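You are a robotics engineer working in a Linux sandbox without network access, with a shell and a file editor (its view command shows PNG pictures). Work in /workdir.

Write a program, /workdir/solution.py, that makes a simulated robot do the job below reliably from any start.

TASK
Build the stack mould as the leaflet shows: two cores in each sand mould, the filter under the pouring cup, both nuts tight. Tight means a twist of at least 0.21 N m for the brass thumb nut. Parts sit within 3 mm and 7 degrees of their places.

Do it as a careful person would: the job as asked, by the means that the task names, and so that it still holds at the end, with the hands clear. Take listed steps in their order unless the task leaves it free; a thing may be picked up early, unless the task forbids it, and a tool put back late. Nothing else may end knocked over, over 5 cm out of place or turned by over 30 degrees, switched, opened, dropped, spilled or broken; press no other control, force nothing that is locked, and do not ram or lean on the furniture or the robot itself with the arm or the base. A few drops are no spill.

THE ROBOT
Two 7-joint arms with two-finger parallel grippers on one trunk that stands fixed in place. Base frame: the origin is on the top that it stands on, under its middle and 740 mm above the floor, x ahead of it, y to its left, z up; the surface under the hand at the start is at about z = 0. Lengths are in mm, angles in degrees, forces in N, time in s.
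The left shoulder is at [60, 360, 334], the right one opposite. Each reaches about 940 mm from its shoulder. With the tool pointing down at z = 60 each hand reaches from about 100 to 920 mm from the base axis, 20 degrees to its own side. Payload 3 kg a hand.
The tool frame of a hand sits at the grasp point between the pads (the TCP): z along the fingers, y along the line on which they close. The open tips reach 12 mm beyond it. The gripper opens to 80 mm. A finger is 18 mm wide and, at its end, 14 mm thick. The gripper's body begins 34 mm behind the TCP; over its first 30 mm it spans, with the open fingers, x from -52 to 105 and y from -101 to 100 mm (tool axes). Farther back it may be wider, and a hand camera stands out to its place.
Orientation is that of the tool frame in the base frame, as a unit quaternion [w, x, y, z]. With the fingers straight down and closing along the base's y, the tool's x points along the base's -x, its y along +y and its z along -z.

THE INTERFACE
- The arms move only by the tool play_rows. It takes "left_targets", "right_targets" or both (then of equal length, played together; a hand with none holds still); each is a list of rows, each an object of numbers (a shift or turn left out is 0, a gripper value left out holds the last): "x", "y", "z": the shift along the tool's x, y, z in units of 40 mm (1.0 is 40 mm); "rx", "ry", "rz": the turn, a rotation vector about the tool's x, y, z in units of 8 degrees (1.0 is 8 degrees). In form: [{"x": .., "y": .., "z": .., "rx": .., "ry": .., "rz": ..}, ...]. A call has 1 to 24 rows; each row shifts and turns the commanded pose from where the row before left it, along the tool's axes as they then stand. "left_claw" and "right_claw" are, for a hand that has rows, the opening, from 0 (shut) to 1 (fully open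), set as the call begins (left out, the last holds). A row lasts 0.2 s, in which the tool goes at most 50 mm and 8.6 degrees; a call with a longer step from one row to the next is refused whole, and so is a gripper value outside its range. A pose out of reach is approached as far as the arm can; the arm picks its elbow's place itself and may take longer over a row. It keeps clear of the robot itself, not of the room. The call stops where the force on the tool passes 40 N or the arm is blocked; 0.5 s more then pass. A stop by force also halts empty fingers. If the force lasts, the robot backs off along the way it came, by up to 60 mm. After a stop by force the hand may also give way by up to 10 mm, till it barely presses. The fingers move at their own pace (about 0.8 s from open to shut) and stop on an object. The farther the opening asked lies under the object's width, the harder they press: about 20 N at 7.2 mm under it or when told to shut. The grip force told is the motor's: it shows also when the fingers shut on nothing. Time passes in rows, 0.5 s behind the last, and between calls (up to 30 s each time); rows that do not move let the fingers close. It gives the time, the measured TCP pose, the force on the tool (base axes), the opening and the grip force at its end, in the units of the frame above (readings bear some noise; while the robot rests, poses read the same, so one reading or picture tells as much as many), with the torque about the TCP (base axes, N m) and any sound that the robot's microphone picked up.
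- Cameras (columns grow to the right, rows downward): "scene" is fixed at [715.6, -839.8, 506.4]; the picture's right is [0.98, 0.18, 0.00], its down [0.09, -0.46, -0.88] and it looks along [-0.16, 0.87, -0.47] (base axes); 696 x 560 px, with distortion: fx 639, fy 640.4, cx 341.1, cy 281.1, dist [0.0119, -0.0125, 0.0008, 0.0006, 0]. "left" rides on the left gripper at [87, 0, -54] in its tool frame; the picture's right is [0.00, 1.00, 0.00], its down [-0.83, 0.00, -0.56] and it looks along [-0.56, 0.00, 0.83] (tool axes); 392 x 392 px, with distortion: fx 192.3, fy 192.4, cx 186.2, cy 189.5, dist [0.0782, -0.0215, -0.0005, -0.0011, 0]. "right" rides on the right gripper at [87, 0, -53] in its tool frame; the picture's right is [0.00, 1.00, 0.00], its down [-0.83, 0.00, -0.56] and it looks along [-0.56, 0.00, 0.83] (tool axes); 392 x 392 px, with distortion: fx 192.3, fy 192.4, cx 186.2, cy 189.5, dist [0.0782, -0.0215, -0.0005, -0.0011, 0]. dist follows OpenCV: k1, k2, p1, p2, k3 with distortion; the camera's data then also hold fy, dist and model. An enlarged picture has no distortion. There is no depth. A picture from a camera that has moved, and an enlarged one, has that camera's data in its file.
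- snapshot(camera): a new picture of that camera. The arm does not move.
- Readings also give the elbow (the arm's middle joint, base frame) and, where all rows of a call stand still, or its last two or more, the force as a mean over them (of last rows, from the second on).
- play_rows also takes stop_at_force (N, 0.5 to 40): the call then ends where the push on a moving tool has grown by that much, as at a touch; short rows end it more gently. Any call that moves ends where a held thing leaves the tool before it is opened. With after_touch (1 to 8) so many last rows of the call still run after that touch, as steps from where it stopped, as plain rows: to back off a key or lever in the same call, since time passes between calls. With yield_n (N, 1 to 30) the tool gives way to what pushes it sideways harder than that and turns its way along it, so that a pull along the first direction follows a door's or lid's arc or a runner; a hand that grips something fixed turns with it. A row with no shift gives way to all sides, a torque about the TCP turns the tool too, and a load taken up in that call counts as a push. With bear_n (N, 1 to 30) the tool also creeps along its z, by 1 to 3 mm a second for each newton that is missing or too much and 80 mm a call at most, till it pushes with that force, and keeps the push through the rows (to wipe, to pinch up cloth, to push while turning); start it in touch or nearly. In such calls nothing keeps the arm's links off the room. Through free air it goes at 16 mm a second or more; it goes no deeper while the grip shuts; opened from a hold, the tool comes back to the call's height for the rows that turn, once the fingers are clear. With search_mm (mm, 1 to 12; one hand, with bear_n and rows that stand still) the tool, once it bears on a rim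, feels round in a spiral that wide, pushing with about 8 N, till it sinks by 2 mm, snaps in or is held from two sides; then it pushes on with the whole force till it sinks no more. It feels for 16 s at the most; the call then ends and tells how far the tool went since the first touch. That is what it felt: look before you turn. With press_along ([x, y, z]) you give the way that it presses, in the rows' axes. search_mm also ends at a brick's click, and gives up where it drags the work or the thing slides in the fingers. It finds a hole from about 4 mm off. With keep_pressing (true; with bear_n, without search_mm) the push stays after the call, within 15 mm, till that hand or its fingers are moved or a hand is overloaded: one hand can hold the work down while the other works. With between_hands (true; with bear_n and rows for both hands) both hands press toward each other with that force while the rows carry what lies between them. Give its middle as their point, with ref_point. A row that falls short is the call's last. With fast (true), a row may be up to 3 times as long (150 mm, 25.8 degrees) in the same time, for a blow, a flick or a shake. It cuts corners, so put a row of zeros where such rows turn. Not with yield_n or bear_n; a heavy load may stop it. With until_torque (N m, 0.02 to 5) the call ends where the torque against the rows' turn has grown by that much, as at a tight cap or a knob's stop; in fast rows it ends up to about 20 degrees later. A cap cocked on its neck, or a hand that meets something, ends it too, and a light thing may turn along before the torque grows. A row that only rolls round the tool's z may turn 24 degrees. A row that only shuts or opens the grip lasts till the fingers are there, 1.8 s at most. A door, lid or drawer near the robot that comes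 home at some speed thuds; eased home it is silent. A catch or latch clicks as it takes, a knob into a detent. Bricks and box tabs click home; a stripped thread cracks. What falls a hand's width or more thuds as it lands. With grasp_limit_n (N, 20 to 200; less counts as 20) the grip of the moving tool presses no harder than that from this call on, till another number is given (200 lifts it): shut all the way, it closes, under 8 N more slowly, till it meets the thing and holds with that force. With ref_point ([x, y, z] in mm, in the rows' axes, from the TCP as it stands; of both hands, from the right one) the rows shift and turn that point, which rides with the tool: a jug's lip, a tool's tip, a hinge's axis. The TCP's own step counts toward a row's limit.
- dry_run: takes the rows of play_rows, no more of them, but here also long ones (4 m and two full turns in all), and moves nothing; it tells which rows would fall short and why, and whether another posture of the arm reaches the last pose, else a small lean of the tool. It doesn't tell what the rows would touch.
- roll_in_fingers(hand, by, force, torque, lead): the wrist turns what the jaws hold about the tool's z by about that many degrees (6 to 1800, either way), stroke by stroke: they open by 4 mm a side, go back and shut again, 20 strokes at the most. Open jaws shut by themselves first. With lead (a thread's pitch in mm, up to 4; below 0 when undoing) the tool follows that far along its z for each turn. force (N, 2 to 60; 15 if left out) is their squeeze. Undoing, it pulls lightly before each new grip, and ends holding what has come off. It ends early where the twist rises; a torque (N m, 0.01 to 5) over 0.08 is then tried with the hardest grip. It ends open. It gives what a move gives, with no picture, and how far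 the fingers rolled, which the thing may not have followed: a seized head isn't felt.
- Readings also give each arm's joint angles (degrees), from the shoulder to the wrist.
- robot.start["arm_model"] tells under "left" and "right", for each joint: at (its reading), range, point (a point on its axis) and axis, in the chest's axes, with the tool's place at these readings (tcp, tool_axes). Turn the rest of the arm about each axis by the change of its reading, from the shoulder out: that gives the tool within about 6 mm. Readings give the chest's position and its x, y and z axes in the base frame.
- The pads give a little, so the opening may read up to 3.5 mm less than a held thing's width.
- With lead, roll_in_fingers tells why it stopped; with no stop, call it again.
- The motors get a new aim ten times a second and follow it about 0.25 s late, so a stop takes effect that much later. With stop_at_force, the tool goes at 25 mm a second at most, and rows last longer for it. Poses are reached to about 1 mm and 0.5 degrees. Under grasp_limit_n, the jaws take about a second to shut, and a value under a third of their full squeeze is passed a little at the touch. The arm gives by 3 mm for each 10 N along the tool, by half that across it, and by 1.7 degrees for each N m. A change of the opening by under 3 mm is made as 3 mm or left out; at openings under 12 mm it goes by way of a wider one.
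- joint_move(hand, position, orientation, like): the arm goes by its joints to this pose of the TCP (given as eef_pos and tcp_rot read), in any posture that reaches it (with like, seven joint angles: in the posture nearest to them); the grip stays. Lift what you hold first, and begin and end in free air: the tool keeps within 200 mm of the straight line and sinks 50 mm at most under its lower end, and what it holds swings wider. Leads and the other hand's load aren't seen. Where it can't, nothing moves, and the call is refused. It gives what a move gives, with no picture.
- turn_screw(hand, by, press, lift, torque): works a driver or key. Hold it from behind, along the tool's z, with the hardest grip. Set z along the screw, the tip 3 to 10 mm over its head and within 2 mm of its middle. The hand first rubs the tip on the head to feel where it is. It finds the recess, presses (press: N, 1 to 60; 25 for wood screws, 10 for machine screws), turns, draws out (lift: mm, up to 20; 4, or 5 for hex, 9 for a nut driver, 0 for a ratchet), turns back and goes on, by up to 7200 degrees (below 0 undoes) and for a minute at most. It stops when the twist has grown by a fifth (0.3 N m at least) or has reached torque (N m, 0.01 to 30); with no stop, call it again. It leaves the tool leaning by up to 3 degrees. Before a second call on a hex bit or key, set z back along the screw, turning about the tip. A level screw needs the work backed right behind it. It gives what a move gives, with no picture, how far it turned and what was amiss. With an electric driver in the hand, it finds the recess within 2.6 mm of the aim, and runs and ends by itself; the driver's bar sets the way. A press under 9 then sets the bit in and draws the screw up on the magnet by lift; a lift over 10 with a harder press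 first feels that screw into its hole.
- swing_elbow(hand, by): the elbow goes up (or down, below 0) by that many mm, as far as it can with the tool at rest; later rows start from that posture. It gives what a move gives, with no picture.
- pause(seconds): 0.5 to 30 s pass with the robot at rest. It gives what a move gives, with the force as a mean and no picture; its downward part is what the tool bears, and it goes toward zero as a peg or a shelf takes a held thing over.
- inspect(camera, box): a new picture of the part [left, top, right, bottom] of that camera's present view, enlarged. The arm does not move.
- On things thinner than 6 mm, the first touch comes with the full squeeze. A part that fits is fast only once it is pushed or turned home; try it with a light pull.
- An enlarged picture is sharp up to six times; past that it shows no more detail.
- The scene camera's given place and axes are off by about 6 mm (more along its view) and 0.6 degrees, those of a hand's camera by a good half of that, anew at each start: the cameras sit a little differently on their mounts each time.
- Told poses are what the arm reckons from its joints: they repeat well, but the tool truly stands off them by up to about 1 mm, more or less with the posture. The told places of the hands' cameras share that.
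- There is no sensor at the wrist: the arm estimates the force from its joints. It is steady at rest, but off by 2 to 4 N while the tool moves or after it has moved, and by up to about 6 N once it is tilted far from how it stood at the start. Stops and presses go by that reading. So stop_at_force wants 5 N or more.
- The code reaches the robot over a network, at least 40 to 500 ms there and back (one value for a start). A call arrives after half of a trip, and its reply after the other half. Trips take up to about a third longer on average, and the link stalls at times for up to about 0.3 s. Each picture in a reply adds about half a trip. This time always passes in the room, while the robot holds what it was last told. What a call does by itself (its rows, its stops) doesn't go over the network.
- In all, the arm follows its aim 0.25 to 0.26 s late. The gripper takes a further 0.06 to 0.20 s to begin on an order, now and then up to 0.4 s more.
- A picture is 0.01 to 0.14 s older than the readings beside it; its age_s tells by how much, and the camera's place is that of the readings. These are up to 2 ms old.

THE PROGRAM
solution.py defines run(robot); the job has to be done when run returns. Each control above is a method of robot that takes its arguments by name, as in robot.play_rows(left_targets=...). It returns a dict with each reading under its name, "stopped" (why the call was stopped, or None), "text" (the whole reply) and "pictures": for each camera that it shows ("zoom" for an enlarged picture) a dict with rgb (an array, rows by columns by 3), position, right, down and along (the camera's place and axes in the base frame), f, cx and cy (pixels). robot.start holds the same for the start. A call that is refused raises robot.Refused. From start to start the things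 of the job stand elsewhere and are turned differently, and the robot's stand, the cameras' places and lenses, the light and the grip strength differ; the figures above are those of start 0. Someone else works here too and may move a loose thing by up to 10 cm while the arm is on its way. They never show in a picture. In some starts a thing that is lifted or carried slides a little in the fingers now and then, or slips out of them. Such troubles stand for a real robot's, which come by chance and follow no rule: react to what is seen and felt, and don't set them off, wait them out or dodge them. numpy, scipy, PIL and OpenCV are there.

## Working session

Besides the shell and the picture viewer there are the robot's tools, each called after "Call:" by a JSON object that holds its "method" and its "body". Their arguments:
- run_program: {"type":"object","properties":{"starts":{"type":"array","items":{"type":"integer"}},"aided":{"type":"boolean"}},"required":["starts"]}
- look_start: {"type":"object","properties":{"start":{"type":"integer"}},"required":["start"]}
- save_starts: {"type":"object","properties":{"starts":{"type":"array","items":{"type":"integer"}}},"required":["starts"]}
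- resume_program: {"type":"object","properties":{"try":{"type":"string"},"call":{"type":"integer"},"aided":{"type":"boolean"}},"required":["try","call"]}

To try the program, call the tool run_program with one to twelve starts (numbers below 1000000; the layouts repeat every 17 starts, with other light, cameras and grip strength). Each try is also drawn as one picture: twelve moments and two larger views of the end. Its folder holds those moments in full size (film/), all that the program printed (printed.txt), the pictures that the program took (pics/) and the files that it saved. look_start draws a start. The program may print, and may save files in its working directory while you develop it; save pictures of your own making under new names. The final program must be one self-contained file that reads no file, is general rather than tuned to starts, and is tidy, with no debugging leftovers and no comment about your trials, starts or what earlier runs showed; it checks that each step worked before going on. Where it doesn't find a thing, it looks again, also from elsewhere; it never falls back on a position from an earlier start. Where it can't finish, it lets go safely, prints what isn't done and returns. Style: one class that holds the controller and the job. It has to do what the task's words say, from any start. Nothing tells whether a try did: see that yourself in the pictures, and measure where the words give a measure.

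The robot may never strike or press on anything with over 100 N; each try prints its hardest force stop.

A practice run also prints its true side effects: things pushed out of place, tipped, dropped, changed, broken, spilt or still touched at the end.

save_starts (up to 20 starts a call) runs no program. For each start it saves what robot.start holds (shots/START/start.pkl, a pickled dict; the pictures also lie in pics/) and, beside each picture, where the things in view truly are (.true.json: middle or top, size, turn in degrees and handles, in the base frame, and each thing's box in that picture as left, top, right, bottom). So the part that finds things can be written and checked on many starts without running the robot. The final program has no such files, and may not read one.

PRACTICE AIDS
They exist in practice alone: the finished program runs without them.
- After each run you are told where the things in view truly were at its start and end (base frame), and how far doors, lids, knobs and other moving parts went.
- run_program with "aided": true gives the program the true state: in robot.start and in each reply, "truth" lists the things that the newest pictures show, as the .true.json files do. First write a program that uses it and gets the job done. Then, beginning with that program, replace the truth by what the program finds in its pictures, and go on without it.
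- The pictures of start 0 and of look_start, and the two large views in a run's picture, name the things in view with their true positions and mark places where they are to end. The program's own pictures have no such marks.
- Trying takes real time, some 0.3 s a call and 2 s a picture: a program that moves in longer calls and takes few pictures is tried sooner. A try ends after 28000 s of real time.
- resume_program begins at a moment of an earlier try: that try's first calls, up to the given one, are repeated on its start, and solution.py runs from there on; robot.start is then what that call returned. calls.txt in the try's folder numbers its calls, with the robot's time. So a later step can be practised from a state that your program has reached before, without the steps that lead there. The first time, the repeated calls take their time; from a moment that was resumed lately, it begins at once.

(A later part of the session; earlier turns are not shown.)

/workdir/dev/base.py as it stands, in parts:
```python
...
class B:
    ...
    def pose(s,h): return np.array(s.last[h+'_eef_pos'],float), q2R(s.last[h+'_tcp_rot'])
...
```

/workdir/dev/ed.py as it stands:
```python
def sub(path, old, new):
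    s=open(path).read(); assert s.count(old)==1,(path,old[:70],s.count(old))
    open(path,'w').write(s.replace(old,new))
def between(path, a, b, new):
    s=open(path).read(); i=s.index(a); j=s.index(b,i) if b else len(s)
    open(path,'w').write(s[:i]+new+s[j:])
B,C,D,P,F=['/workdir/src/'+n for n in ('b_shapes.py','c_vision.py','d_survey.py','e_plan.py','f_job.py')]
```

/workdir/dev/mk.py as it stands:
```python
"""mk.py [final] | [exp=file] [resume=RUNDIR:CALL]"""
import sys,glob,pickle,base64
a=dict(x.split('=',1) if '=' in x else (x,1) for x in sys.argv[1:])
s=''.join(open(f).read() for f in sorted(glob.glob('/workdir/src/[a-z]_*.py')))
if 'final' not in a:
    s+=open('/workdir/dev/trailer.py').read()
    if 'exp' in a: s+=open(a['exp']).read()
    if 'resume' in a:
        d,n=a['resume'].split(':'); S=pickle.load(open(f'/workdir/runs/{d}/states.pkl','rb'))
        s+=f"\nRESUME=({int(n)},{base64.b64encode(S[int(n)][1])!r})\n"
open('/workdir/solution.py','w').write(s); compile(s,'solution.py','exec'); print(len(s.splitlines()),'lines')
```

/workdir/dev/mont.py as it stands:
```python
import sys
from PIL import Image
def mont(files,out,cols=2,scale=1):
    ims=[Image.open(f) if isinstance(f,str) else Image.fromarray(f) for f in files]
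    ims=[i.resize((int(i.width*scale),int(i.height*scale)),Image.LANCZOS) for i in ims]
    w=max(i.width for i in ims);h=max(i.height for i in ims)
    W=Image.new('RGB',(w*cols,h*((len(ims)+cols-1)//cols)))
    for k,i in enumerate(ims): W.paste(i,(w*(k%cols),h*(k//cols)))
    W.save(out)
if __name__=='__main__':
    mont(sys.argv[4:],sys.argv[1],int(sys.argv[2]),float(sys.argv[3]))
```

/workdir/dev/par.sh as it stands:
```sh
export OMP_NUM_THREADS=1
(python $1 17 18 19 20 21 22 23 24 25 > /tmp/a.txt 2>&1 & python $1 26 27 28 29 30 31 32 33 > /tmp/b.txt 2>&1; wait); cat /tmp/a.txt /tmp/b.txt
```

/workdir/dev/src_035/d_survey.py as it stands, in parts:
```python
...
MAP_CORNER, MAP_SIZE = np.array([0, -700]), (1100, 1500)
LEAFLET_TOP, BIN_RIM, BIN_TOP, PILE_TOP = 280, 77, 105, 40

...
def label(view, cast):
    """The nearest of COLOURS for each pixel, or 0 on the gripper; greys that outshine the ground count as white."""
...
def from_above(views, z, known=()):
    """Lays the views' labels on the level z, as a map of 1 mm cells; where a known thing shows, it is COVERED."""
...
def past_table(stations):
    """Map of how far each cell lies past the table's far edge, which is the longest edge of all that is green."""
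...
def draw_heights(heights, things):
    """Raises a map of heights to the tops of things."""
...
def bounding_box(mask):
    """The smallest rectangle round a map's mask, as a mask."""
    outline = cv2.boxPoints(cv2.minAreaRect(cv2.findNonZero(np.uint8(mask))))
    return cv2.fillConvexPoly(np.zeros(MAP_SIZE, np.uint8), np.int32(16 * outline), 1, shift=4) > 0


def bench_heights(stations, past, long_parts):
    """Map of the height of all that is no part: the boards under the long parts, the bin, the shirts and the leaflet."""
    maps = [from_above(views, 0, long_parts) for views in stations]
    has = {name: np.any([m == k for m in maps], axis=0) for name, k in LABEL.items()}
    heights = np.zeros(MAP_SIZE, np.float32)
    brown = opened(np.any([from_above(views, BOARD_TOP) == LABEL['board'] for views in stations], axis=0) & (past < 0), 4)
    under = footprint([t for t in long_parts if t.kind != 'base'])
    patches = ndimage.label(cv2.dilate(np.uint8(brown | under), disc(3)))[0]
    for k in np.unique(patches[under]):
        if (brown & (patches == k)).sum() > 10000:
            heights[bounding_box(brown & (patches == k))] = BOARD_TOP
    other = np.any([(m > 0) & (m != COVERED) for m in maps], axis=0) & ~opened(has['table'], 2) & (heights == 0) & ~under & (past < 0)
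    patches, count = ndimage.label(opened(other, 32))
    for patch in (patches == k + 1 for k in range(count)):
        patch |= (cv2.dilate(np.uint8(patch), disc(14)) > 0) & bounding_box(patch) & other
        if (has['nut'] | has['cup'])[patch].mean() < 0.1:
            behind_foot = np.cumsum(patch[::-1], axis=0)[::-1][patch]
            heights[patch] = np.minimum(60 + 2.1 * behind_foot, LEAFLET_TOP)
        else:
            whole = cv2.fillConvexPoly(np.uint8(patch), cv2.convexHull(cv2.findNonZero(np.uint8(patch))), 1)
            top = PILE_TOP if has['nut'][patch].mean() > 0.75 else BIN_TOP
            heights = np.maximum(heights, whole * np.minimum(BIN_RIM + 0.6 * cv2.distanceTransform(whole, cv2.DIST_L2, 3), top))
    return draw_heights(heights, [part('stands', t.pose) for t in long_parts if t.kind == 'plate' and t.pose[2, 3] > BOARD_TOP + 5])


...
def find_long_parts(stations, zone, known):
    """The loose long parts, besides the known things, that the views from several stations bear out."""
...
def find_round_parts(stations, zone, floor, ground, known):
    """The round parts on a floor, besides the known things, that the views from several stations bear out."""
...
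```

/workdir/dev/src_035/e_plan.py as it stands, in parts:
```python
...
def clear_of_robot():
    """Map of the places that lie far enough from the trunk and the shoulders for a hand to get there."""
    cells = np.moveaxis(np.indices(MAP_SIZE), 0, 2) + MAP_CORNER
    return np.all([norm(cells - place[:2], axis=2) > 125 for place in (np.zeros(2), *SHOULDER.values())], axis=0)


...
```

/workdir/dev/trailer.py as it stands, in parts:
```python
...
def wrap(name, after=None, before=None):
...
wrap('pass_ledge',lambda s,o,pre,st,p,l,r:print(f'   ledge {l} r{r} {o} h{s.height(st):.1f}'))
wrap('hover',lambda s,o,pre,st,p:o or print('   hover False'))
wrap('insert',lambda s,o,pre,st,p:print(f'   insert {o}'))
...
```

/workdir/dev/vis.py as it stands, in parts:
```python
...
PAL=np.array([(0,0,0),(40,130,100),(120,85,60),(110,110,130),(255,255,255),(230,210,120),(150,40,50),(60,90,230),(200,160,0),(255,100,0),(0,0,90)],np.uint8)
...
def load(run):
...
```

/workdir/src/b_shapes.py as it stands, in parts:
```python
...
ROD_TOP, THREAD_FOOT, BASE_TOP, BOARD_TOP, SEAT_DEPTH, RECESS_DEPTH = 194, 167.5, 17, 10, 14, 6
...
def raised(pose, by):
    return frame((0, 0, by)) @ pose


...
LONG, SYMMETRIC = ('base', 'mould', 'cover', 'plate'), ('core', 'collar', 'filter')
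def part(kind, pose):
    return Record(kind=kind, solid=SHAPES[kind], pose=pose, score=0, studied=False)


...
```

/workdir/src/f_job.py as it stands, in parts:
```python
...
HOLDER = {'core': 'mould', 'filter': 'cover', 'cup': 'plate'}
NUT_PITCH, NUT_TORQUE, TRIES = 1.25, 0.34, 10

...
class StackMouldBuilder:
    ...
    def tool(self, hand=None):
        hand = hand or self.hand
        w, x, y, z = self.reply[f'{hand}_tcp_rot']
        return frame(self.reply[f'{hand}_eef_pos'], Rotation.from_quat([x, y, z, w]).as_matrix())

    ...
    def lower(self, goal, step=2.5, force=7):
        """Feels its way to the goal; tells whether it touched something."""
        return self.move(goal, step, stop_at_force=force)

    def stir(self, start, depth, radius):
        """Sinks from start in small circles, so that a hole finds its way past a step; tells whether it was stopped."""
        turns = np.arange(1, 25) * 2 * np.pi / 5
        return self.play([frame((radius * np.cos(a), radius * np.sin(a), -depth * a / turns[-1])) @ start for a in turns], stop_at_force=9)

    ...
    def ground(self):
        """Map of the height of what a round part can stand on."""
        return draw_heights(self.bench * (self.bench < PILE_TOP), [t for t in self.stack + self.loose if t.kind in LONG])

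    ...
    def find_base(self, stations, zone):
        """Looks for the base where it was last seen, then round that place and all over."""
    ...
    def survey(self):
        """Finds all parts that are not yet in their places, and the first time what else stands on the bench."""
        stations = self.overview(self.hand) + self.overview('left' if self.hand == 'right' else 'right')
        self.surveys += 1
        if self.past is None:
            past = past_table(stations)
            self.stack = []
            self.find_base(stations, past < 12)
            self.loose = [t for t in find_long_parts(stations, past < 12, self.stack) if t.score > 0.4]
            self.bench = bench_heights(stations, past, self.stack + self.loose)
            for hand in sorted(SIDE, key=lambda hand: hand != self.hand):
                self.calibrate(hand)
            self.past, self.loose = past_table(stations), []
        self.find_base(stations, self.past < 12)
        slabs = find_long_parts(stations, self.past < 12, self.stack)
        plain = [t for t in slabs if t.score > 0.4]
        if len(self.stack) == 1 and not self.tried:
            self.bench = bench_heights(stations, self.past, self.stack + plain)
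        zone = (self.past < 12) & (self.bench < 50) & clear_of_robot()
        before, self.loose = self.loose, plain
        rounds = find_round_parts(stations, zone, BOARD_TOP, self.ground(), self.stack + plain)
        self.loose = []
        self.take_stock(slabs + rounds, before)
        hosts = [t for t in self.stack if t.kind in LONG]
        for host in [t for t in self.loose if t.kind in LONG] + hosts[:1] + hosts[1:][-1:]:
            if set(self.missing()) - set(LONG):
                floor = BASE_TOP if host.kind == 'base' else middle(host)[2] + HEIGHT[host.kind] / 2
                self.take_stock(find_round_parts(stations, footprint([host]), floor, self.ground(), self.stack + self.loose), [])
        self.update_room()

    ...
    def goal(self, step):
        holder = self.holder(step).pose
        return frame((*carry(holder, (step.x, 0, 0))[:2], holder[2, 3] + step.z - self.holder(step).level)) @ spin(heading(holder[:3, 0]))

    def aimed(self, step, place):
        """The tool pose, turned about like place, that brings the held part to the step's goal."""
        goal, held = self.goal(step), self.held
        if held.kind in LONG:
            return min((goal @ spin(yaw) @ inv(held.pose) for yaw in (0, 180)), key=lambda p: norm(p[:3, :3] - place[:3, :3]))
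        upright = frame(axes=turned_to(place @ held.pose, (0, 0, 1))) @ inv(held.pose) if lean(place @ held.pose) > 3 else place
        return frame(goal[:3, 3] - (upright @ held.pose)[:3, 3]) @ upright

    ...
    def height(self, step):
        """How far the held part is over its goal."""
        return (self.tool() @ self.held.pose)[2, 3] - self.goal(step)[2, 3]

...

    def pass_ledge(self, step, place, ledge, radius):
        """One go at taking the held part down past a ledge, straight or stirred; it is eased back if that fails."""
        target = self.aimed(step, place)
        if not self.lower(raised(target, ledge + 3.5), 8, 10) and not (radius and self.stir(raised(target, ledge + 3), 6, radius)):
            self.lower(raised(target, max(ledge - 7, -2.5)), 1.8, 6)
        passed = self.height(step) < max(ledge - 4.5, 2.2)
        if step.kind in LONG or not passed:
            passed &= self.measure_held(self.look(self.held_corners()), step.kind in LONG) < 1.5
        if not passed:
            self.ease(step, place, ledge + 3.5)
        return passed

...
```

```bash
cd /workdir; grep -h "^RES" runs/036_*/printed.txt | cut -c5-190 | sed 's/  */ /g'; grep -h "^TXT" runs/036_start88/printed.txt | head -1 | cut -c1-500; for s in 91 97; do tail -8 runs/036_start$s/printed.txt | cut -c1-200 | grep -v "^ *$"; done
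```

```text
nut 21 0 direct [ 0.4 -0.2]
nut 21 0.7 direct [ 0.4 -0.2]
nut 21 0.7 search h20.4->7.1/6.9 [0.7 0.7] [ 0.9 -1.2] turn0.3 t5 | stopped in row 2 (left hand): it sank and bears again, or is held from two sides; the commanded pose is now th
nut 21 1.2 search h20.1->6.5/6.4 [-0.7 0.1] [ 1.5 -1. ] turn0.2 t5 | stopped in row 2 (left hand): it sank and bears again, or is held from two sides; the commanded pose is now th
nut 21 1.2 search h20.0->6.2/6.2 [0.2 1.3] [ 1.2 -1.4] turn0.5 t5 | stopped in row 2 (left hand): it sank and bears again, or is held from two sides; the commanded pose is now th
nut 21 2 direct [ 1.1 -1.8]
nut 21 2.5 direct [ 1.3 -2.9]
collar 33 0 direct [0.1 0.3]
collar 6.5 0 direct [ 0. -0.1]
collar 33 0.7 direct [-0.4 0.5]
collar 6.5 0.7 direct [-0. 0.1]
collar 33 0.7 direct [0.2 0.1]
collar 6.5 0.7 direct [ 0.5 -0.3]
collar 33 1.2 direct [0.9 0.8]
collar 6.5 1.2 direct [1.1 0.3]
collar 33 1.2 direct [-0.1 -0.8]
collar 6.5 1.2 search h5.9->-16.0/-16.0 [ 0.7 -0.9] [-0.2 -0.2] turn0.2 t7 | stopped in row 2 (left hand): it sank and bears again, or is held from two sides; the commanded pose is now t
collar 33 2 direct [1.4 0.4]
collar 6.5 2 search h6.0->-16.0/-16.0 [1.2 0.4] [0.9 0.4] turn0.3 t4 | stopped in row 2 (left hand): it sank and bears again, or is held from two sides; the commanded pose is now th
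collar 33 2.5 search h32.6->-16.1/-16.0 [1.5 2.7] [0.9 0.2] turn0.0 t7 | stopped in row 2 (left hand): it sank and bears again, or is held from two sides; the commanded pose is now th
collar 6.5 2.5 search h6.0->-16.2/-16.1 [0.3 0.7] [0.3 0.3] turn0.0 t5 | stopped in row 2 (left hand): it sank and bears again, or is held from two sides; the commanded pose is now th
nut 21 0 search h19.7->6.4/6.1 [ 0.4 -0.7] [1.9 0.2] turn0.1 t5 | stopped in row 2 (left hand): it sank and bears again, or is held from two sides; the commanded pose is now th
nut 21 0.7 search h16.7->6.5/6.4 [ 0.5 -0.2] [ 1. -0.4] turn0.1 t7 | stopped in row 2 (left hand): it sank and bears again, or is held from two sides; the commanded pose is now th
nut 21 0.7 search h20.0->6.5/6.4 [-0.2 -1. ] [ 1.8 -0.3] turn0.1 t5 | stopped in row 2 (left hand): it sank and bears again, or is held from two sides; the commanded pose is now th
nut 21 1.2 direct [1.6 0.1]
nut 21 1.2 search h19.5->6.0/6.1 [-0. 0.6] [ 2.2 -0.2] turn0.1 t5 | stopped in row 2 (left hand): it sank and bears again, or is held from two sides; the commanded pose is now th
nut 21 2 search h19.5->6.0/6.1 [0.7 1.4] [ 2.3 -0.1] turn0.0 t5 | stopped in row 2 (left hand): it sank and bears again, or is held from two sides; the commanded pose is now th
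nut 21 2.5 search h19.5->6.0/6.0 [ 1.3 -2.2] [ 2.5 -0.3] turn0.1 t5 | stopped in row 2 (left hand): it sank and bears again, or is held from two sides; the commanded pose is now th
collar 33 0 direct [-0. -0.2]
collar 6.5 0 direct [ 0.2 -0.1]
collar 33 0.7 direct [ 0.2 -0.8]
collar 6.5 0.7 direct [ 0.4 -0.6]
collar 33 0.7 direct [ 0.3 -0.1]
collar 6.5 0.7 search h2.6->-15.4/-15.3 [ 0.2 -0. ] [ 1. -0.] turn0.1 t9 | stopped in row 2 (left hand): it sank and bears again, or is held from two sides; the commanded pose is now th
collar 33 1.2 direct [0.1 0.2]
collar 6.5 1.2 search h5.7->-15.4/-15.3 [-0. 0.1] [0.3 0. ] turn0.1 t4 | stopped in row 2 (left hand): it sank and bears again, or is held from two sides; the commanded pose is now th
collar 33 1.2 direct [ 0.2 -1.2]
collar 6.5 1.2 search h5.0->-15.6/-15.6 [ 0.6 -1.1] [-0.1 -0.3] turn0.2 t7 | stopped in row 2 (left hand): it sank and bears again, or is held from two sides; the commanded pose is now t
collar 33 2 search h31.1->-15.5/-15.4 [-0.1 1. ] [0.2 0.1] turn0.1 t7 | stopped in row 2 (left hand): it sank and bears again, or is held from two sides; the commanded pose is now th
collar 6.5 2 search h6.0->-15.4/-15.3 [0.3 0.5] [ 0.9 -0.4] turn0.1 t4 | stopped in row 2 (left hand): it sank and bears again, or is held from two sides; the commanded pose is now th
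collar 33 2.5 search h32.1->-15.4/-15.3 [-1. -2.4] [ 0.4 -0.4] turn0.0 t8 | stopped in row 2 (left hand): it sank and bears again, or is held from two sides; the commanded pose is now t
collar 6.5 2.5 search h6.0->-15.3/-15.2 [-0. -0.9] [-0. -0.4] turn0.1 t5 | stopped in row 2 (left hand): it sank and bears again, or is held from two sides; the commanded pose is now t
nut 21 0 direct [ 0.6 -0.5]
nut 21 0.7 direct [ 0.2 -1.1]
nut 21 0.7 direct [-0.1 -1. ]
nut 21 1.2 search h20.8->7.8/7.6 [-0.9 0.4] [ 0.7 -1.5] turn1.0 t5 | stopped in row 2 (left hand): it sank and bears again, or is held from two sides; the commanded pose is now th
nut 21 1.2 direct [0.8 0.2]
nut 21 2 search h21.1->7.9/8.1 [-1.5 -1.5] [0.1 0.1] turn0.4 t4 | stopped in row 2 (left hand): it sank and bears again, or is held from two sides; the commanded pose is now th
TXT t: 158.8 ; left_eef_pos: [522.3, 27.1, 194.9] ; left_tcp_rot: [0.0, 0.498, 0.867, -0.001] ; left_contact_force: [0.5, 3.0, 2.4] ; left_mean force: [-0.18, 2.58, 4.74] ; left_moment: [-0.29, 0.04, -0.01] ; left_grip_width: 27.6 ; left_gripper_force: 18.7 ; left_joint angles: [25.8, 14.0, 10.2, 122.2, -3.4, 44.0, -21.6] ; left_elbow: [193.9, 278.8, 621.1] ; right_eef_pos: [399.9, -469.6, 330.1] ; right_tcp_rot: [-0.001, -0.002, 1.0, 0.001] ; right_contact_force: [-2.0, -0.7, -0.2] ; right_mean
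  File "solution.py", line 1640, in g
    try: out=f(self,*a,**k)
             ~^^^^^^^^^^^^^
  File "solution.py", line 963, in play
    raise Mishap(self.reply['stopped'])
<run_path>.Mishap: stopped in row 10 (right hand): the arm was blocked; the commanded pose is now the measured one
  File "solution.py", line 1736, in experiment
    s.ease(step,plan.place,step.ledges[0]+16)
    ~~~~~~^^^^^^^^^^^^^^^^^^^^^^^^^^^^^^^^^^^
  File "solution.py", line 1465, in ease
    raise Mishap(f'the {step.kind} is stuck')
<run_path>.Mishap: the nut is stuck
```

```bash
cd /workdir && grep -v "^ *$" runs/036_start91/printed.txt | head -24 | cut -c1-230 | sed 's/  */ /g' | tail -14; tail -4 runs/036_start91/calls.txt
```

```text
 #42 t57 l n13 [504.9 294. 133.2] e[ 0.3 1. -0.1] r0.2 F[-1. -0. 1.] M[ 0.07 -0.2 0.02] w79.9 g0.0 q[-22 7 30 145 -14 33 -42] sag1 
 #44 t61 l n18 [510.9 169.6 154.4] e[ 0.2 0.1 -0.2] r0.2 F[ 1. 1. -1.] M[-0.05 0.07 -0.02] w79.9 g0.1 q[ -9 9 30 139 1 34 78] sag1 
 #45 t63 l n3 [510.3 169.5 132.9] e[-0.4 -0. -0.4] r0.1 F[-0. -1. 0.] M[ 0.12 -0.12 -0.08] w79.9 g0.0 q[ -8 12 29 139 -2 31 80] sag2 
 calib left [ 2.87 -2.1 -1.87] [-0.11 0.11 -0.11] [0.72 0.73 0.79 0.78]
 #47 t67 l n13 [399.4 469.9 329. ] e[-0.6 -0.1 -1. ] r0.3 F[-0. -0. 0.] M[ 0.09 -0.04 -0.02] w79.9 g0.0 q[-18 -34 0 152 0 62 -18] sag0 
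 #52 t71 r n11 [ 493.2 -269.7 133.2] e[1. 0.3 0.5] r0.2 F[ 2. 1. -0.] M[0.13 0.13 0.08] w79.9 g0.1 q[ 0 4 11 148 9 29 74] sag-0 
 #54 t76 r n18 [ 517. -396.2 132.5] e[ 0.4 -0.4 -0.2] r0.1 F[-0. 1. -2.] M[ 0.2 -0.05 0.01] w79.9 g0.0 q[-13 7 8 143 -9 33 -46] sag1 
 #56 t79 r n10 [ 370.5 -209.3 94.9] e[ 0. -0.1 0.2] r0.5 F[ 2. 2. -0.] M[ 0.01 -0.18 -0.06] w79.9 g0.0 q[ 16 14 24 145 -43 64 -15] sag3 
 #58 t83 r n14 [ 516.6 -311.6 132.5] e[ 0.1 0.2 -0.2] r0.2 F[1. 1. 0.] M[ 0.04 0.09 -0.07] w79.9 g0.1 q[ -13 6 18 148 -9 21 -157] sag1 
 calib right [ 2.28 -1.5 1.6 ] [ 0.21 -0.54 -0.16] [0.73 0.71 0.49 0.63]
 !play: stopped in row 10 (right hand): the arm was blocked; the commanded pose is now the measured one
~~~~~~~~~~~~~~^^^^^^^^^^^^^^^^^^^^^^^^
 File "solution.py", line 1219, in take_stock
 if not self.study(thing) or not vacant(thing, self.others(thing)):
60 109.2 s dry_run
61 109.5 s dry_run
62 109.7 s dry_run
63 112.5 s play_rows
```

View /workdir/runs/036_start91/film.png

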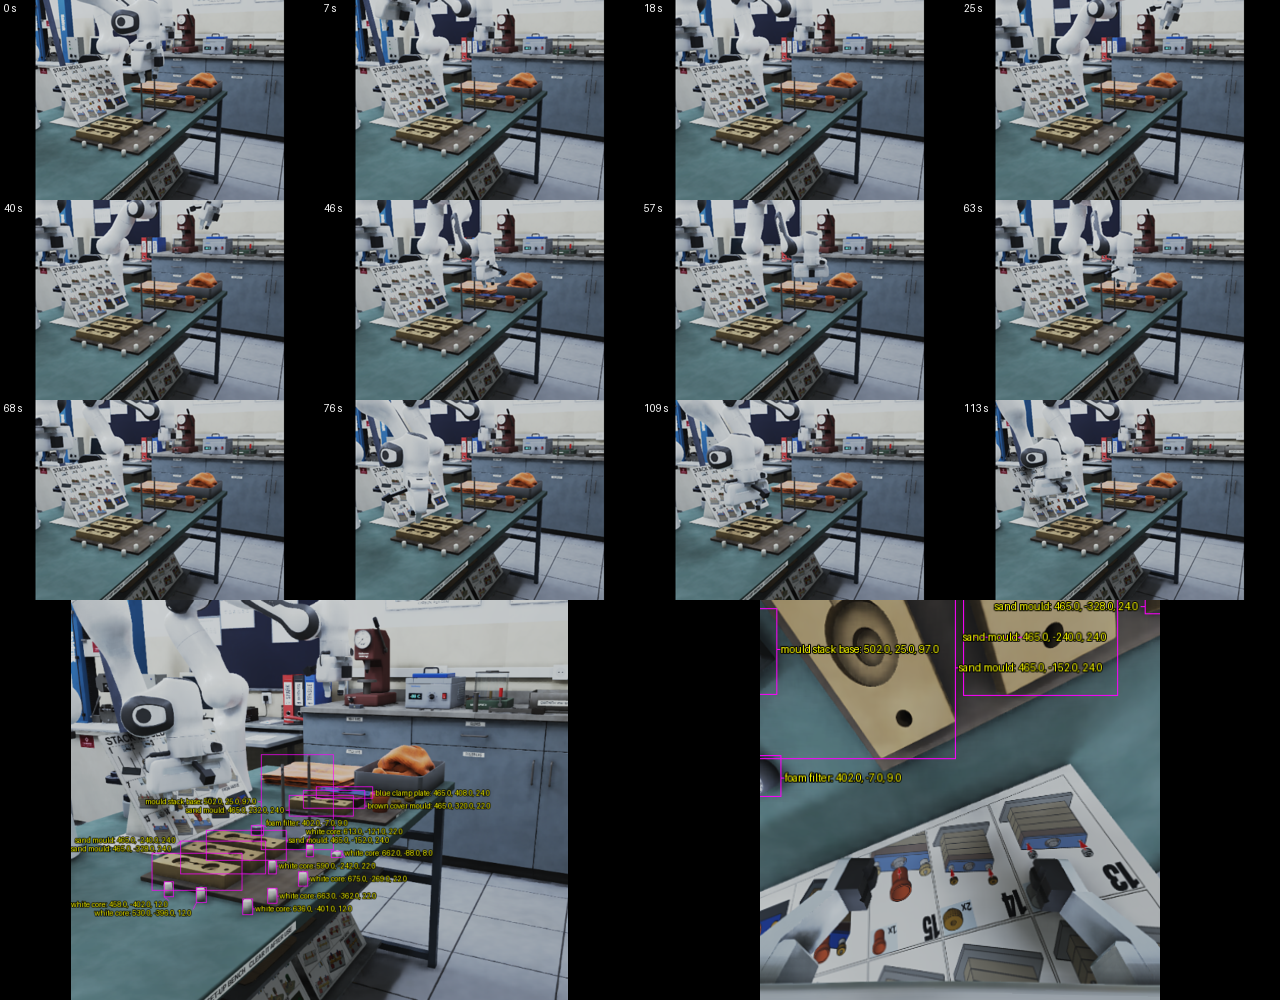

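```bash
cd /workdir && cat > dev/t_bench.py <<'EOF'
"""t_bench.py RUN...: bench map from the first survey's views"""
exec(open('/workdir/dev/vis.py').read())
ims=[]
for run in sys.argv[1:]:
    view,L,V=load(run)
    cast={v['hand']:v['cast'] for v in V if v['cast'] is not None}; corr={v['hand']:v['correction'] for v in V}
    S=[]
    for k in range(4):
        vs=[view(i,corr[V[i]['hand']]) for i in range(6*k,6*k+6)]
        for v in vs: v.labels=label(v,cast[v.hand])
        S.append(vs)
    past=past_table(S); base=[l for l in L if l[0]=='base' and l[4].size>2][-1]
    F=[part('base',base[3])]; F+=[t for t in find_long_parts(S,past<12,F) if t.score>0.4]
    b=bench_heights(S,past,F)
    im=cv2.applyColorMap(np.uint8(np.clip(draw_heights(b,F),0,280)**0.5*15),cv2.COLORMAP_JET)
    ims+=[cv2.resize(x[:900][::-1,::-1],None,fx=0.4,fy=0.4,interpolation=cv2.INTER_AREA) for x in ([im]+[PAL[from_above(s,0)][...,::-1] for s in S][:(3 if len(sys.argv)==2 else 0)])]
n=2 if len(ims)<=4 else 3
ims+=[0*ims[0]]*(-len(ims)%n)
cv2.imwrite('/tmp/m.png',np.vstack([np.hstack(ims[i:i+n]) for i in range(0,len(ims),n)]))
EOF
python dev/t_bench.py 036_start91; grep -h "eef\|right_targets" runs/036_start91/calls.txt | tail -1; grep -v "^ *$" runs/036_start91/printed.txt | tail -14 | cut -c1-140 | head -8
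```

```text
                    ~~~~~~~~~~~~~~~~^^^^^^^
  File "solution.py", line 1125, in views_round
    self.travel(pose, 80)
    ~~~~~~~~~~~^^^^^^^^^^
  File "solution.py", line 1011, in travel
    self.play(way)
    ~~~~~~~~~^^^^^
  File "solution.py", line 1640, in g
```

View /tmp/m.png

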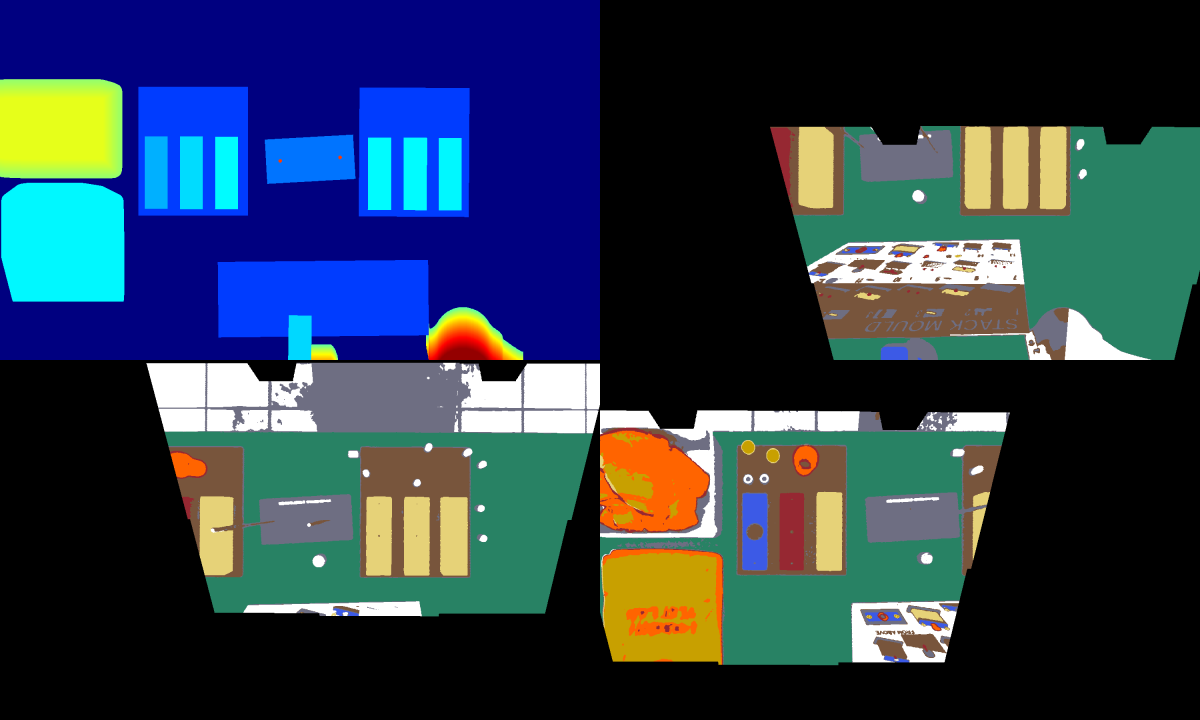

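```bash
cd /workdir && cat > /tmp/e.py <<'EOF'
exec(open('dev/ed.py').read())
sub(D,"""        if (brown & (patches == k)).sum() > 10000:
            heights[bounding_box(brown & (patches == k))] = BOARD_TOP
""","""        board = brown & (patches == k)
        if board.sum() > 10000 and max(cv2.minAreaRect(cv2.findNonZero(np.uint8(board)))[1]) < BOARD_LENGTH:
            heights[bounding_box(board)] = BOARD_TOP
""")
sub(D,"LEAFLET_TOP, BIN_RIM, BIN_TOP, PILE_TOP = 280, 77, 105, 40","LEAFLET_TOP, BIN_RIM, BIN_TOP, PILE_TOP, BOARD_LENGTH = 280, 77, 105, 40, 440")
sub(F,"""            past = past_table(stations)
            self.stack = []
            self.find_base(stations, past < 12)
            self.loose = [t for t in find_long_parts(stations, past < 12, self.stack) if t.score > 0.4]
""","""            past = past_table(stations)
            self.stack, zone = [], (past < 12) & clear_of_robot()
            self.find_base(stations, zone)
            self.loose = [t for t in find_long_parts(stations, zone, self.stack) if t.score > 0.4]
""")
sub(F,"""        self.find_base(stations, self.past < 12)
        slabs = find_long_parts(stations, self.past < 12, self.stack)
""","""        zone = (self.past < 12) & clear_of_robot()
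        self.find_base(stations, zone)
        slabs = find_long_parts(stations, zone, self.stack)
""")
sub(F,"""        zone = (self.past < 12) & (self.bench < 50) & clear_of_robot()
""","")
sub(F,"find_round_parts(stations, zone, BOARD_TOP, self.ground()","find_round_parts(stations, zone & (self.bench < 50), BOARD_TOP, self.ground()")
between(F,"    def pass_ledge(","        if step.kind in LONG or not passed:",'''    def search(self, step):
        """Lets the held part feel round for its rod and slide down it; where it does, the aim is set right by that."""
        before = self.height(step)
        self.reply = self.robot.play_rows(**{f'{self.hand}_targets': [{}] * 2}, bear_n=5, search_mm=3, press_along=(-self.tool()[2, :3]).tolist())
        self.aim[self.hand] = self.tool()
        if self.height(step) < before - 3:
            off = (self.goal(step) - self.tool() @ self.held.pose)[:3, 3] * (1, 1, 0)
            self.held.pose[:3, 3] += off @ self.tool()[:3, :3]

    def pass_ledge(self, step, place, ledge, radius):
        """One go at taking the held part down past a ledge, straight or stirred; it is eased back if that fails."""
        target, past = self.aimed(step, place), max(ledge - 4.5, 2.2)
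        if self.height(step) < past:
            return True
        if not self.lower(raised(target, ledge + 3.5), 8, 10) and not (radius and self.stir(raised(target, ledge + 3), 6, radius)):
            self.lower(raised(target, max(ledge - 7, -2.5)), 1.8, 6)
        if step.kind in ('collar', 'nut') and past < self.height(step) < ledge + 3:
            self.search(step)
        passed = self.height(step) < past
''')
sub(F,"NUT_PITCH, NUT_TORQUE, TRIES = 1.25, 0.34, 10","NUT_PITCH, NUT_TORQUE, TRIES = 1.25, 0.34, 14")
sub('dev/trailer.py',"wrap('hover',","wrap('search',lambda s,o,pre,st:print(f'   search h{pre:.1f}->{s.height(st):.1f}',s.reply['stopped'][28:70] if s.reply['stopped'] else None),lambda s,st:s.height(st))\nwrap('hover',")
sub('dev/t_bench.py',"find_long_parts(S,past<12,F)","find_long_parts(S,(past<12)&clear_of_robot(),F)")
EOF
python /tmp/e.py && python dev/mk.py && python dev/t_bench.py 036_start91 036_start88 036_start92 036_start97 $(ls runs | grep ^035_) && python -c "
import cv2; i=cv2.imread('/tmp/m.png'); cv2.imwrite('/tmp/m.png',cv2.resize(i,None,fx=0.7,fy=0.7,interpolation=cv2.INTER_AREA))"
```

```text
1729 lines
```

View /tmp/m.png

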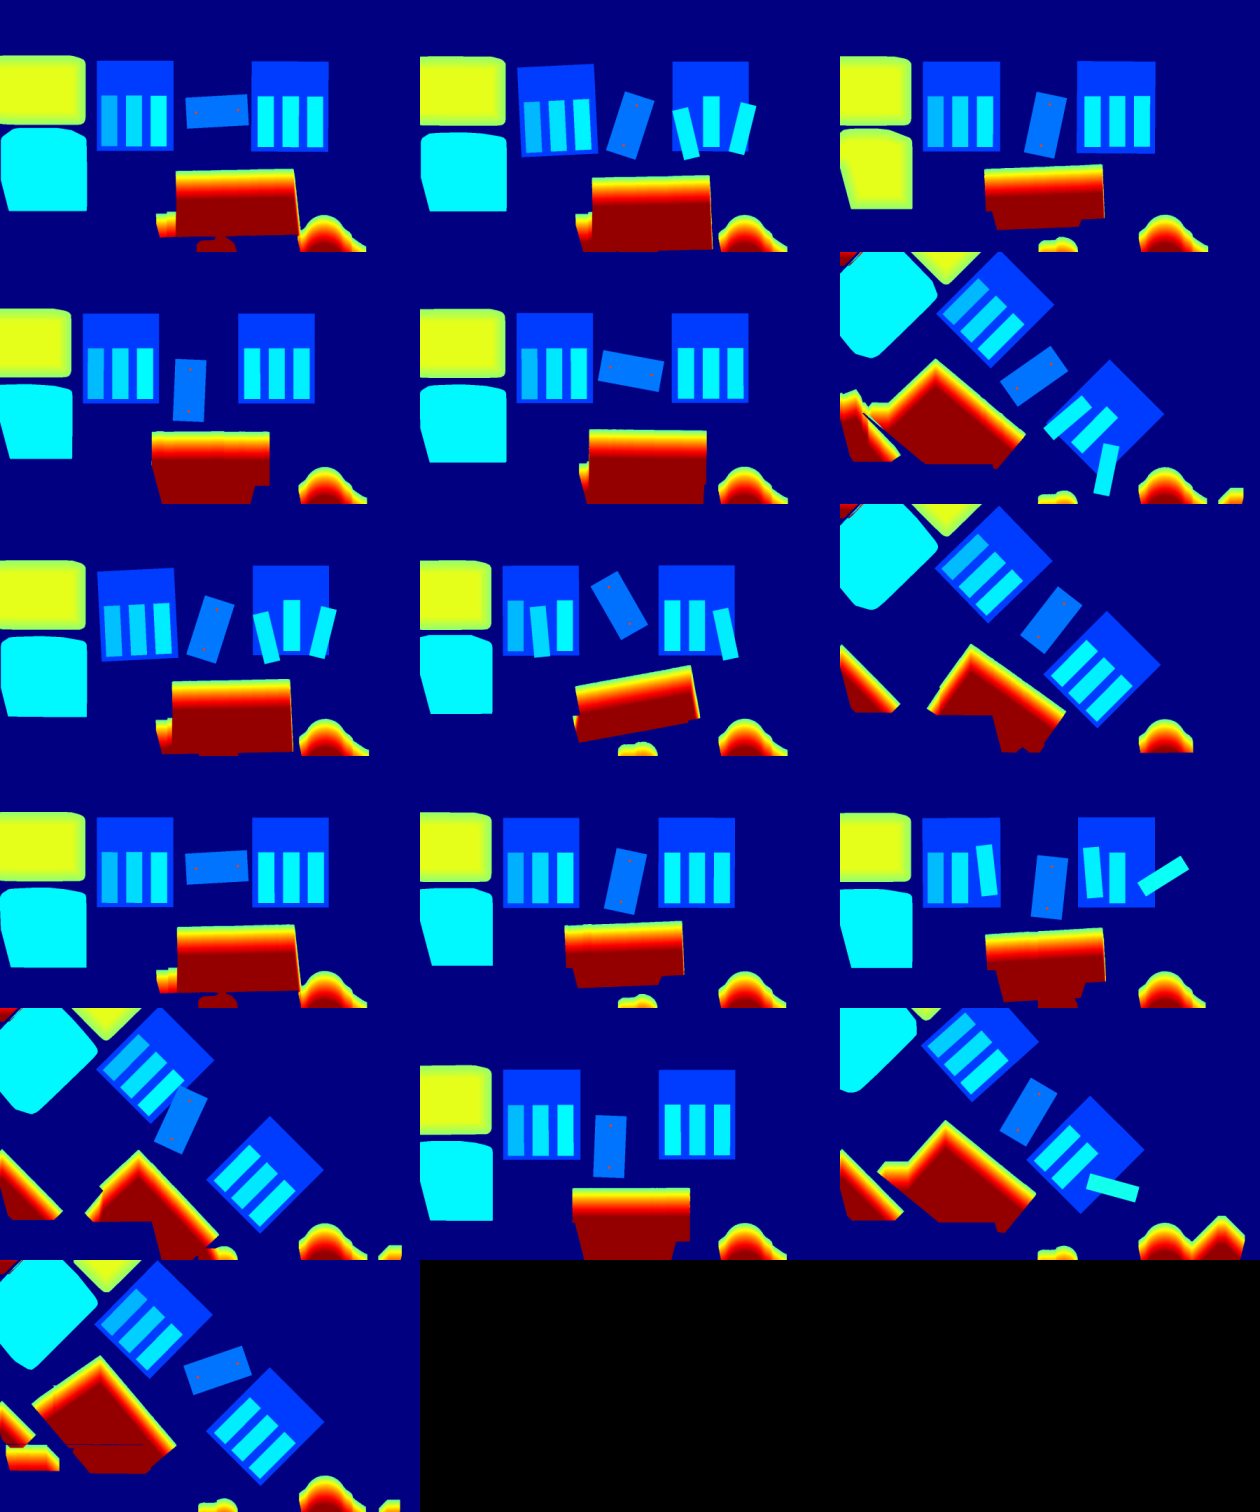

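```bash
cd /workdir && sh dev/par.sh dev/t_plan.py | cut -c1-160 | grep -v "NONE core \[\]\|NONE filter \[\]\|20 NONE nut" | grep "NONE\|Error\| c1[0-9]\.\|==" | tr '\n' ' '; rm -rf dev/src_037; cp -r src dev/src_037; python dev/mk.py
```

```text
== 0 == 1   10 mould lean 1 l  c10.6 [ 131. -157.   36.] tw -65 tilt -0 roll -13 -> [411.  82. 130.] tw 29 tilt -0 roll -12 == 2 == 3 == 4 == 5   9 core lean 0 r  c12.3 [ 207. -280.   30.] tw -59 tilt 36 roll 0 -> [459.  71. 117.] tw -52 tilt 36 roll -0 == 6 == 7 == 8 == 9 == 10 == 11 == 12 == 13 == 14 == 15 == 16 1729 lines
```

Call:
{"method": "run_program", "body": {"starts": [102,103,104,106,108,110,111,112,113,115,117,118], "aided": true}}

```text
start 102: the program ran to its end; ended at 1674 s after 754 calls; force stops 0; side effects: none; picture: runs/037_start102/film.png
truly, at the start (base frame, mm): mould stack base middle [474.0, 46.0, 97.0], turned -101.0 degrees; sand mould middle [465.0, -328.0, 24.0], turned -180.0 degrees; white core middle [541.0, -387.0, 12.0], turned -53.0 degrees; white core middle [402.0, -389.0, 12.0], turned 56.0 degrees; sand mould middle [465.0, -240.0, 24.0], turned -180.0 degrees; white core middle [638.0, -383.0, 12.0], turned -55.0 degrees; white core middle [612.0, -288.0, 22.0], turned -148.0 degrees; sand mould middle [465.0, -152.0, 24.0], turned -180.0 degrees; white core middle [595.0, -210.0, 22.0], turned 90.0 degrees; white core middle [677.0, -260.0, 22.0], turned -73.0 degrees; sand mould middle [465.0, 232.0, 24.0], turned 180.0 degrees; white core middle [703.0, -166.0, 8.0], turned 92.0 degrees; white core middle [617.0, -146.0, 22.0], turned 127.0 degrees; brown cover mould middle [465.0, 320.0, 22.0], turned 180.0 degrees; foam filter middle [602.0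, 178.0, 16.0], turned 100.0 degrees; blue clamp plate middle [465.0, 408.0, 24.0], turned 180.0 degrees
truly, at the end (base frame, mm): mould stack base middle [473.0, 46.0, 97.0], turned -101.0 degrees; sand mould middle [474.0, 46.0, 115.0], turned -101.0 degrees; sand mould middle [473.0, 46.0, 87.0], turned -101.0 degrees; sand mould middle [473.0, 47.0, 59.0], turned -101.0 degrees; sand mould middle [473.0, 47.0, 31.0], turned 79.0 degrees; white core middle [480.0, 82.0, 127.0], turned 139.0 degrees; white core middle [480.0, 83.0, 43.0], turned 129.0 degrees; brown cover mould middle [474.0, 46.0, 141.0], turned 79.0 degrees; foam filter middle [474.0, 47.0, 156.0], turned 16.0 degrees; blue clamp plate middle [474.0, 47.0, 157.0], turned 79.0 degrees; spacer collar middle [488.0, 119.0, 167.0], turned 158.0 degrees; spacer collar middle [459.0, -28.0, 167.0], turned -15.0 degrees; pouring cup middle [473.0, 47.0, 179.0], turned -129.0 degrees; brass thumb nut middle [488.0, 120.0, 180.0], turned -96.0 degrees; brass thumb nut middle [459.0, -28.0, 180.0], turned -62.0 degrees; folded orange t-shirt middle [235.0, 624.0, 29.0], turned 91.0 degrees
                                                                                                                                                                                                                                                                                                                                                                                                                                                                                                                                                                                                                                                                                                                                                                                                                                                                                                                                                                                                                                                                                                                                                                                                                                                                     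                                                                                                                                                                                                                                                                                                                                                                                                                                                                                                                                                                                                                                                                                                                                                                                                                                                                                                                                                                                                                                                                                                                                                                                                                                                                                       END t 1673.7 real 3477 left 0 surveys 2

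start 103: the program ran to its end; ended at 1324 s after 735 calls; force stops 0; side effects: none; picture: runs/037_start103/film.png
truly, at the start (base frame, mm): mould stack base middle [414.0, 74.0, 97.0], turned 126.0 degrees; sand mould middle [124.0, -153.0, 24.0], turned 168.0 degrees; white core middle [210.0, -278.0, 8.0], turned 134.0 degrees; white core middle [322.0, -272.0, 22.0], turned -170.0 degrees; sand mould middle [265.0, -110.0, 24.0], turned 135.0 degrees; white core middle [284.0, -219.0, 22.0], turned 110.0 degrees; white core middle [267.0, -317.0, 12.0], turned -63.0 degrees; sand mould middle [309.0, -13.0, 24.0], turned -50.0 degrees; white core middle [429.0, -163.0, 22.0], turned -92.0 degrees; white core middle [449.0, -221.0, 22.0], turned -26.0 degrees; sand mould middle [599.0, 224.0, 24.0], turned 135.0 degrees; white core middle [497.0, -210.0, 8.0], turned -134.0 degrees; white core middle [392.0, -299.0, 12.0], turned 110.0 degrees; brown cover mould middle [661.0, 286.0, 22.0], turned 135.0 degrees; foam filter middle [585.0, 53.0, 9.0], turned 63.0 degrees; blue clamp plate middle [723.0, 349.0, 24.0], turned 135.0 degrees
truly, at the end (base frame, mm): mould stack base middle [414.0, 74.0, 97.0], turned 126.0 degrees; sand mould middle [415.0, 74.0, 115.0], turned 126.0 degrees; sand mould middle [414.0, 74.0, 87.0], turned 126.0 degrees; sand mould middle [415.0, 75.0, 31.0], turned -54.0 degrees; sand mould middle [414.0, 74.0, 59.0], turned 125.0 degrees; brown cover mould middle [414.0, 74.0, 141.0], turned 125.0 degrees; foam filter middle [413.0, 74.0, 156.0], turned 56.0 degrees; blue clamp plate middle [413.0, 75.0, 157.0], turned 125.0 degrees; spacer collar middle [458.0, 13.0, 167.0], turned 41.0 degrees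; spacer collar middle [370.0, 135.0, 167.0], turned 17.0 degrees; pouring cup middle [414.0, 74.0, 179.0], turned 45.0 degrees; brass thumb nut middle [458.0, 13.0, 180.0], turned 92.0 degrees; brass thumb nut middle [371.0, 135.0, 180.0], turned -70.0 degrees; stack mould leaflet middle [313.0, 357.0, 133.0], turned 50.0 degrees
                                                                                                                                                                                                                                                                                                                                                                                                                                                                                                                                                                                                                                                                                                                                                                                                                                                                                                                                                                                                                                                                                                                                                                                                                                                                                                                                                                                                                                                                                                                                                                                                                                                                                                                                                                                                                                                                                                                                                                                                                                                                                                                                                   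                                                                                                                                                                                                                                                                                                                                                                                                         END t 1324.2 real 3093 left 0 surveys 1

start 104: the program ran to its end; ended at 1871 s after 861 calls; force stops 0; side effects: none; picture: runs/037_start104/film.png
truly, at the start (base frame, mm): mould stack base middle [447.0, 91.0, 97.0], turned 108.0 degrees; sand mould middle [429.0, -333.0, 23.0], turned 49.0 degrees; white core middle [593.0, -305.0, 22.0], turned 163.0 degrees; white core middle [610.0, -203.0, 22.0], turned 147.0 degrees; sand mould middle [465.0, -190.0, 24.0], turned 180.0 degrees; white core middle [577.0, -347.0, 12.0], turned -15.0 degrees; white core middle [647.0, -220.0, 22.0], turned 90.0 degrees; sand mould middle [465.0, -102.0, 24.0], turned 180.0 degrees; white core middle [698.0, -244.0, 8.0], turned 89.0 degrees; white core middle [580.0, -117.0, 22.0], turned -12.0 degrees; sand mould middle [465.0, 282.0, 24.0], turned 180.0 degrees; white core middle [692.0, -58.0, 8.0], turned -93.0 degrees; white core middle [701.0, -114.0, 8.0], turned -88.0 degrees; brown cover mould middle [465.0, 370.0, 22.0], turned 180.0 degrees; foam filter middle [605.0, 149.0, 9.0], turned -164.0 degrees; blue clamp plate middle [465.0, 458.0, 24.0], turned 180.0 degrees
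truly, at the end (base frame, mm): mould stack base middle [447.0, 91.0, 97.0], turned 108.0 degrees; sand mould middle [447.0, 91.0, 115.0], turned 108.0 degrees; sand mould middle [447.0, 91.0, 87.0], turned -72.0 degrees; sand mould middle [447.0, 91.0, 59.0], turned -72.0 degrees; sand mould middle [447.0, 91.0, 31.0], turned -72.0 degrees; white core middle [435.0, 126.0, 99.0], turned 87.0 degrees; white core middle [458.0, 56.0, 127.0], turned -137.0 degrees; brown cover mould middle [447.0, 91.0, 141.0], turned 108.0 degrees; foam filter middle [447.0, 91.0, 158.0], turned -164.0 degrees; blue clamp plate middle [447.0, 92.0, 157.0], turned 109.0 degrees; spacer collar middle [423.0, 162.0, 167.0], turned -18.0 degrees; spacer collar middle [470.0, 20.0, 167.0], turned -66.0 degrees; pouring cup middle [447.0, 92.0, 179.0], turned 110.0 degrees; brass thumb nut middle [423.0, 162.0, 180.0], turned 23.0 degrees; brass thumb nut middle [470.0, 20.0, 180.0], turned -89.0 degrees; mould clamp board middle [520.0, 370.0, 10.0], turned 90.0 degrees
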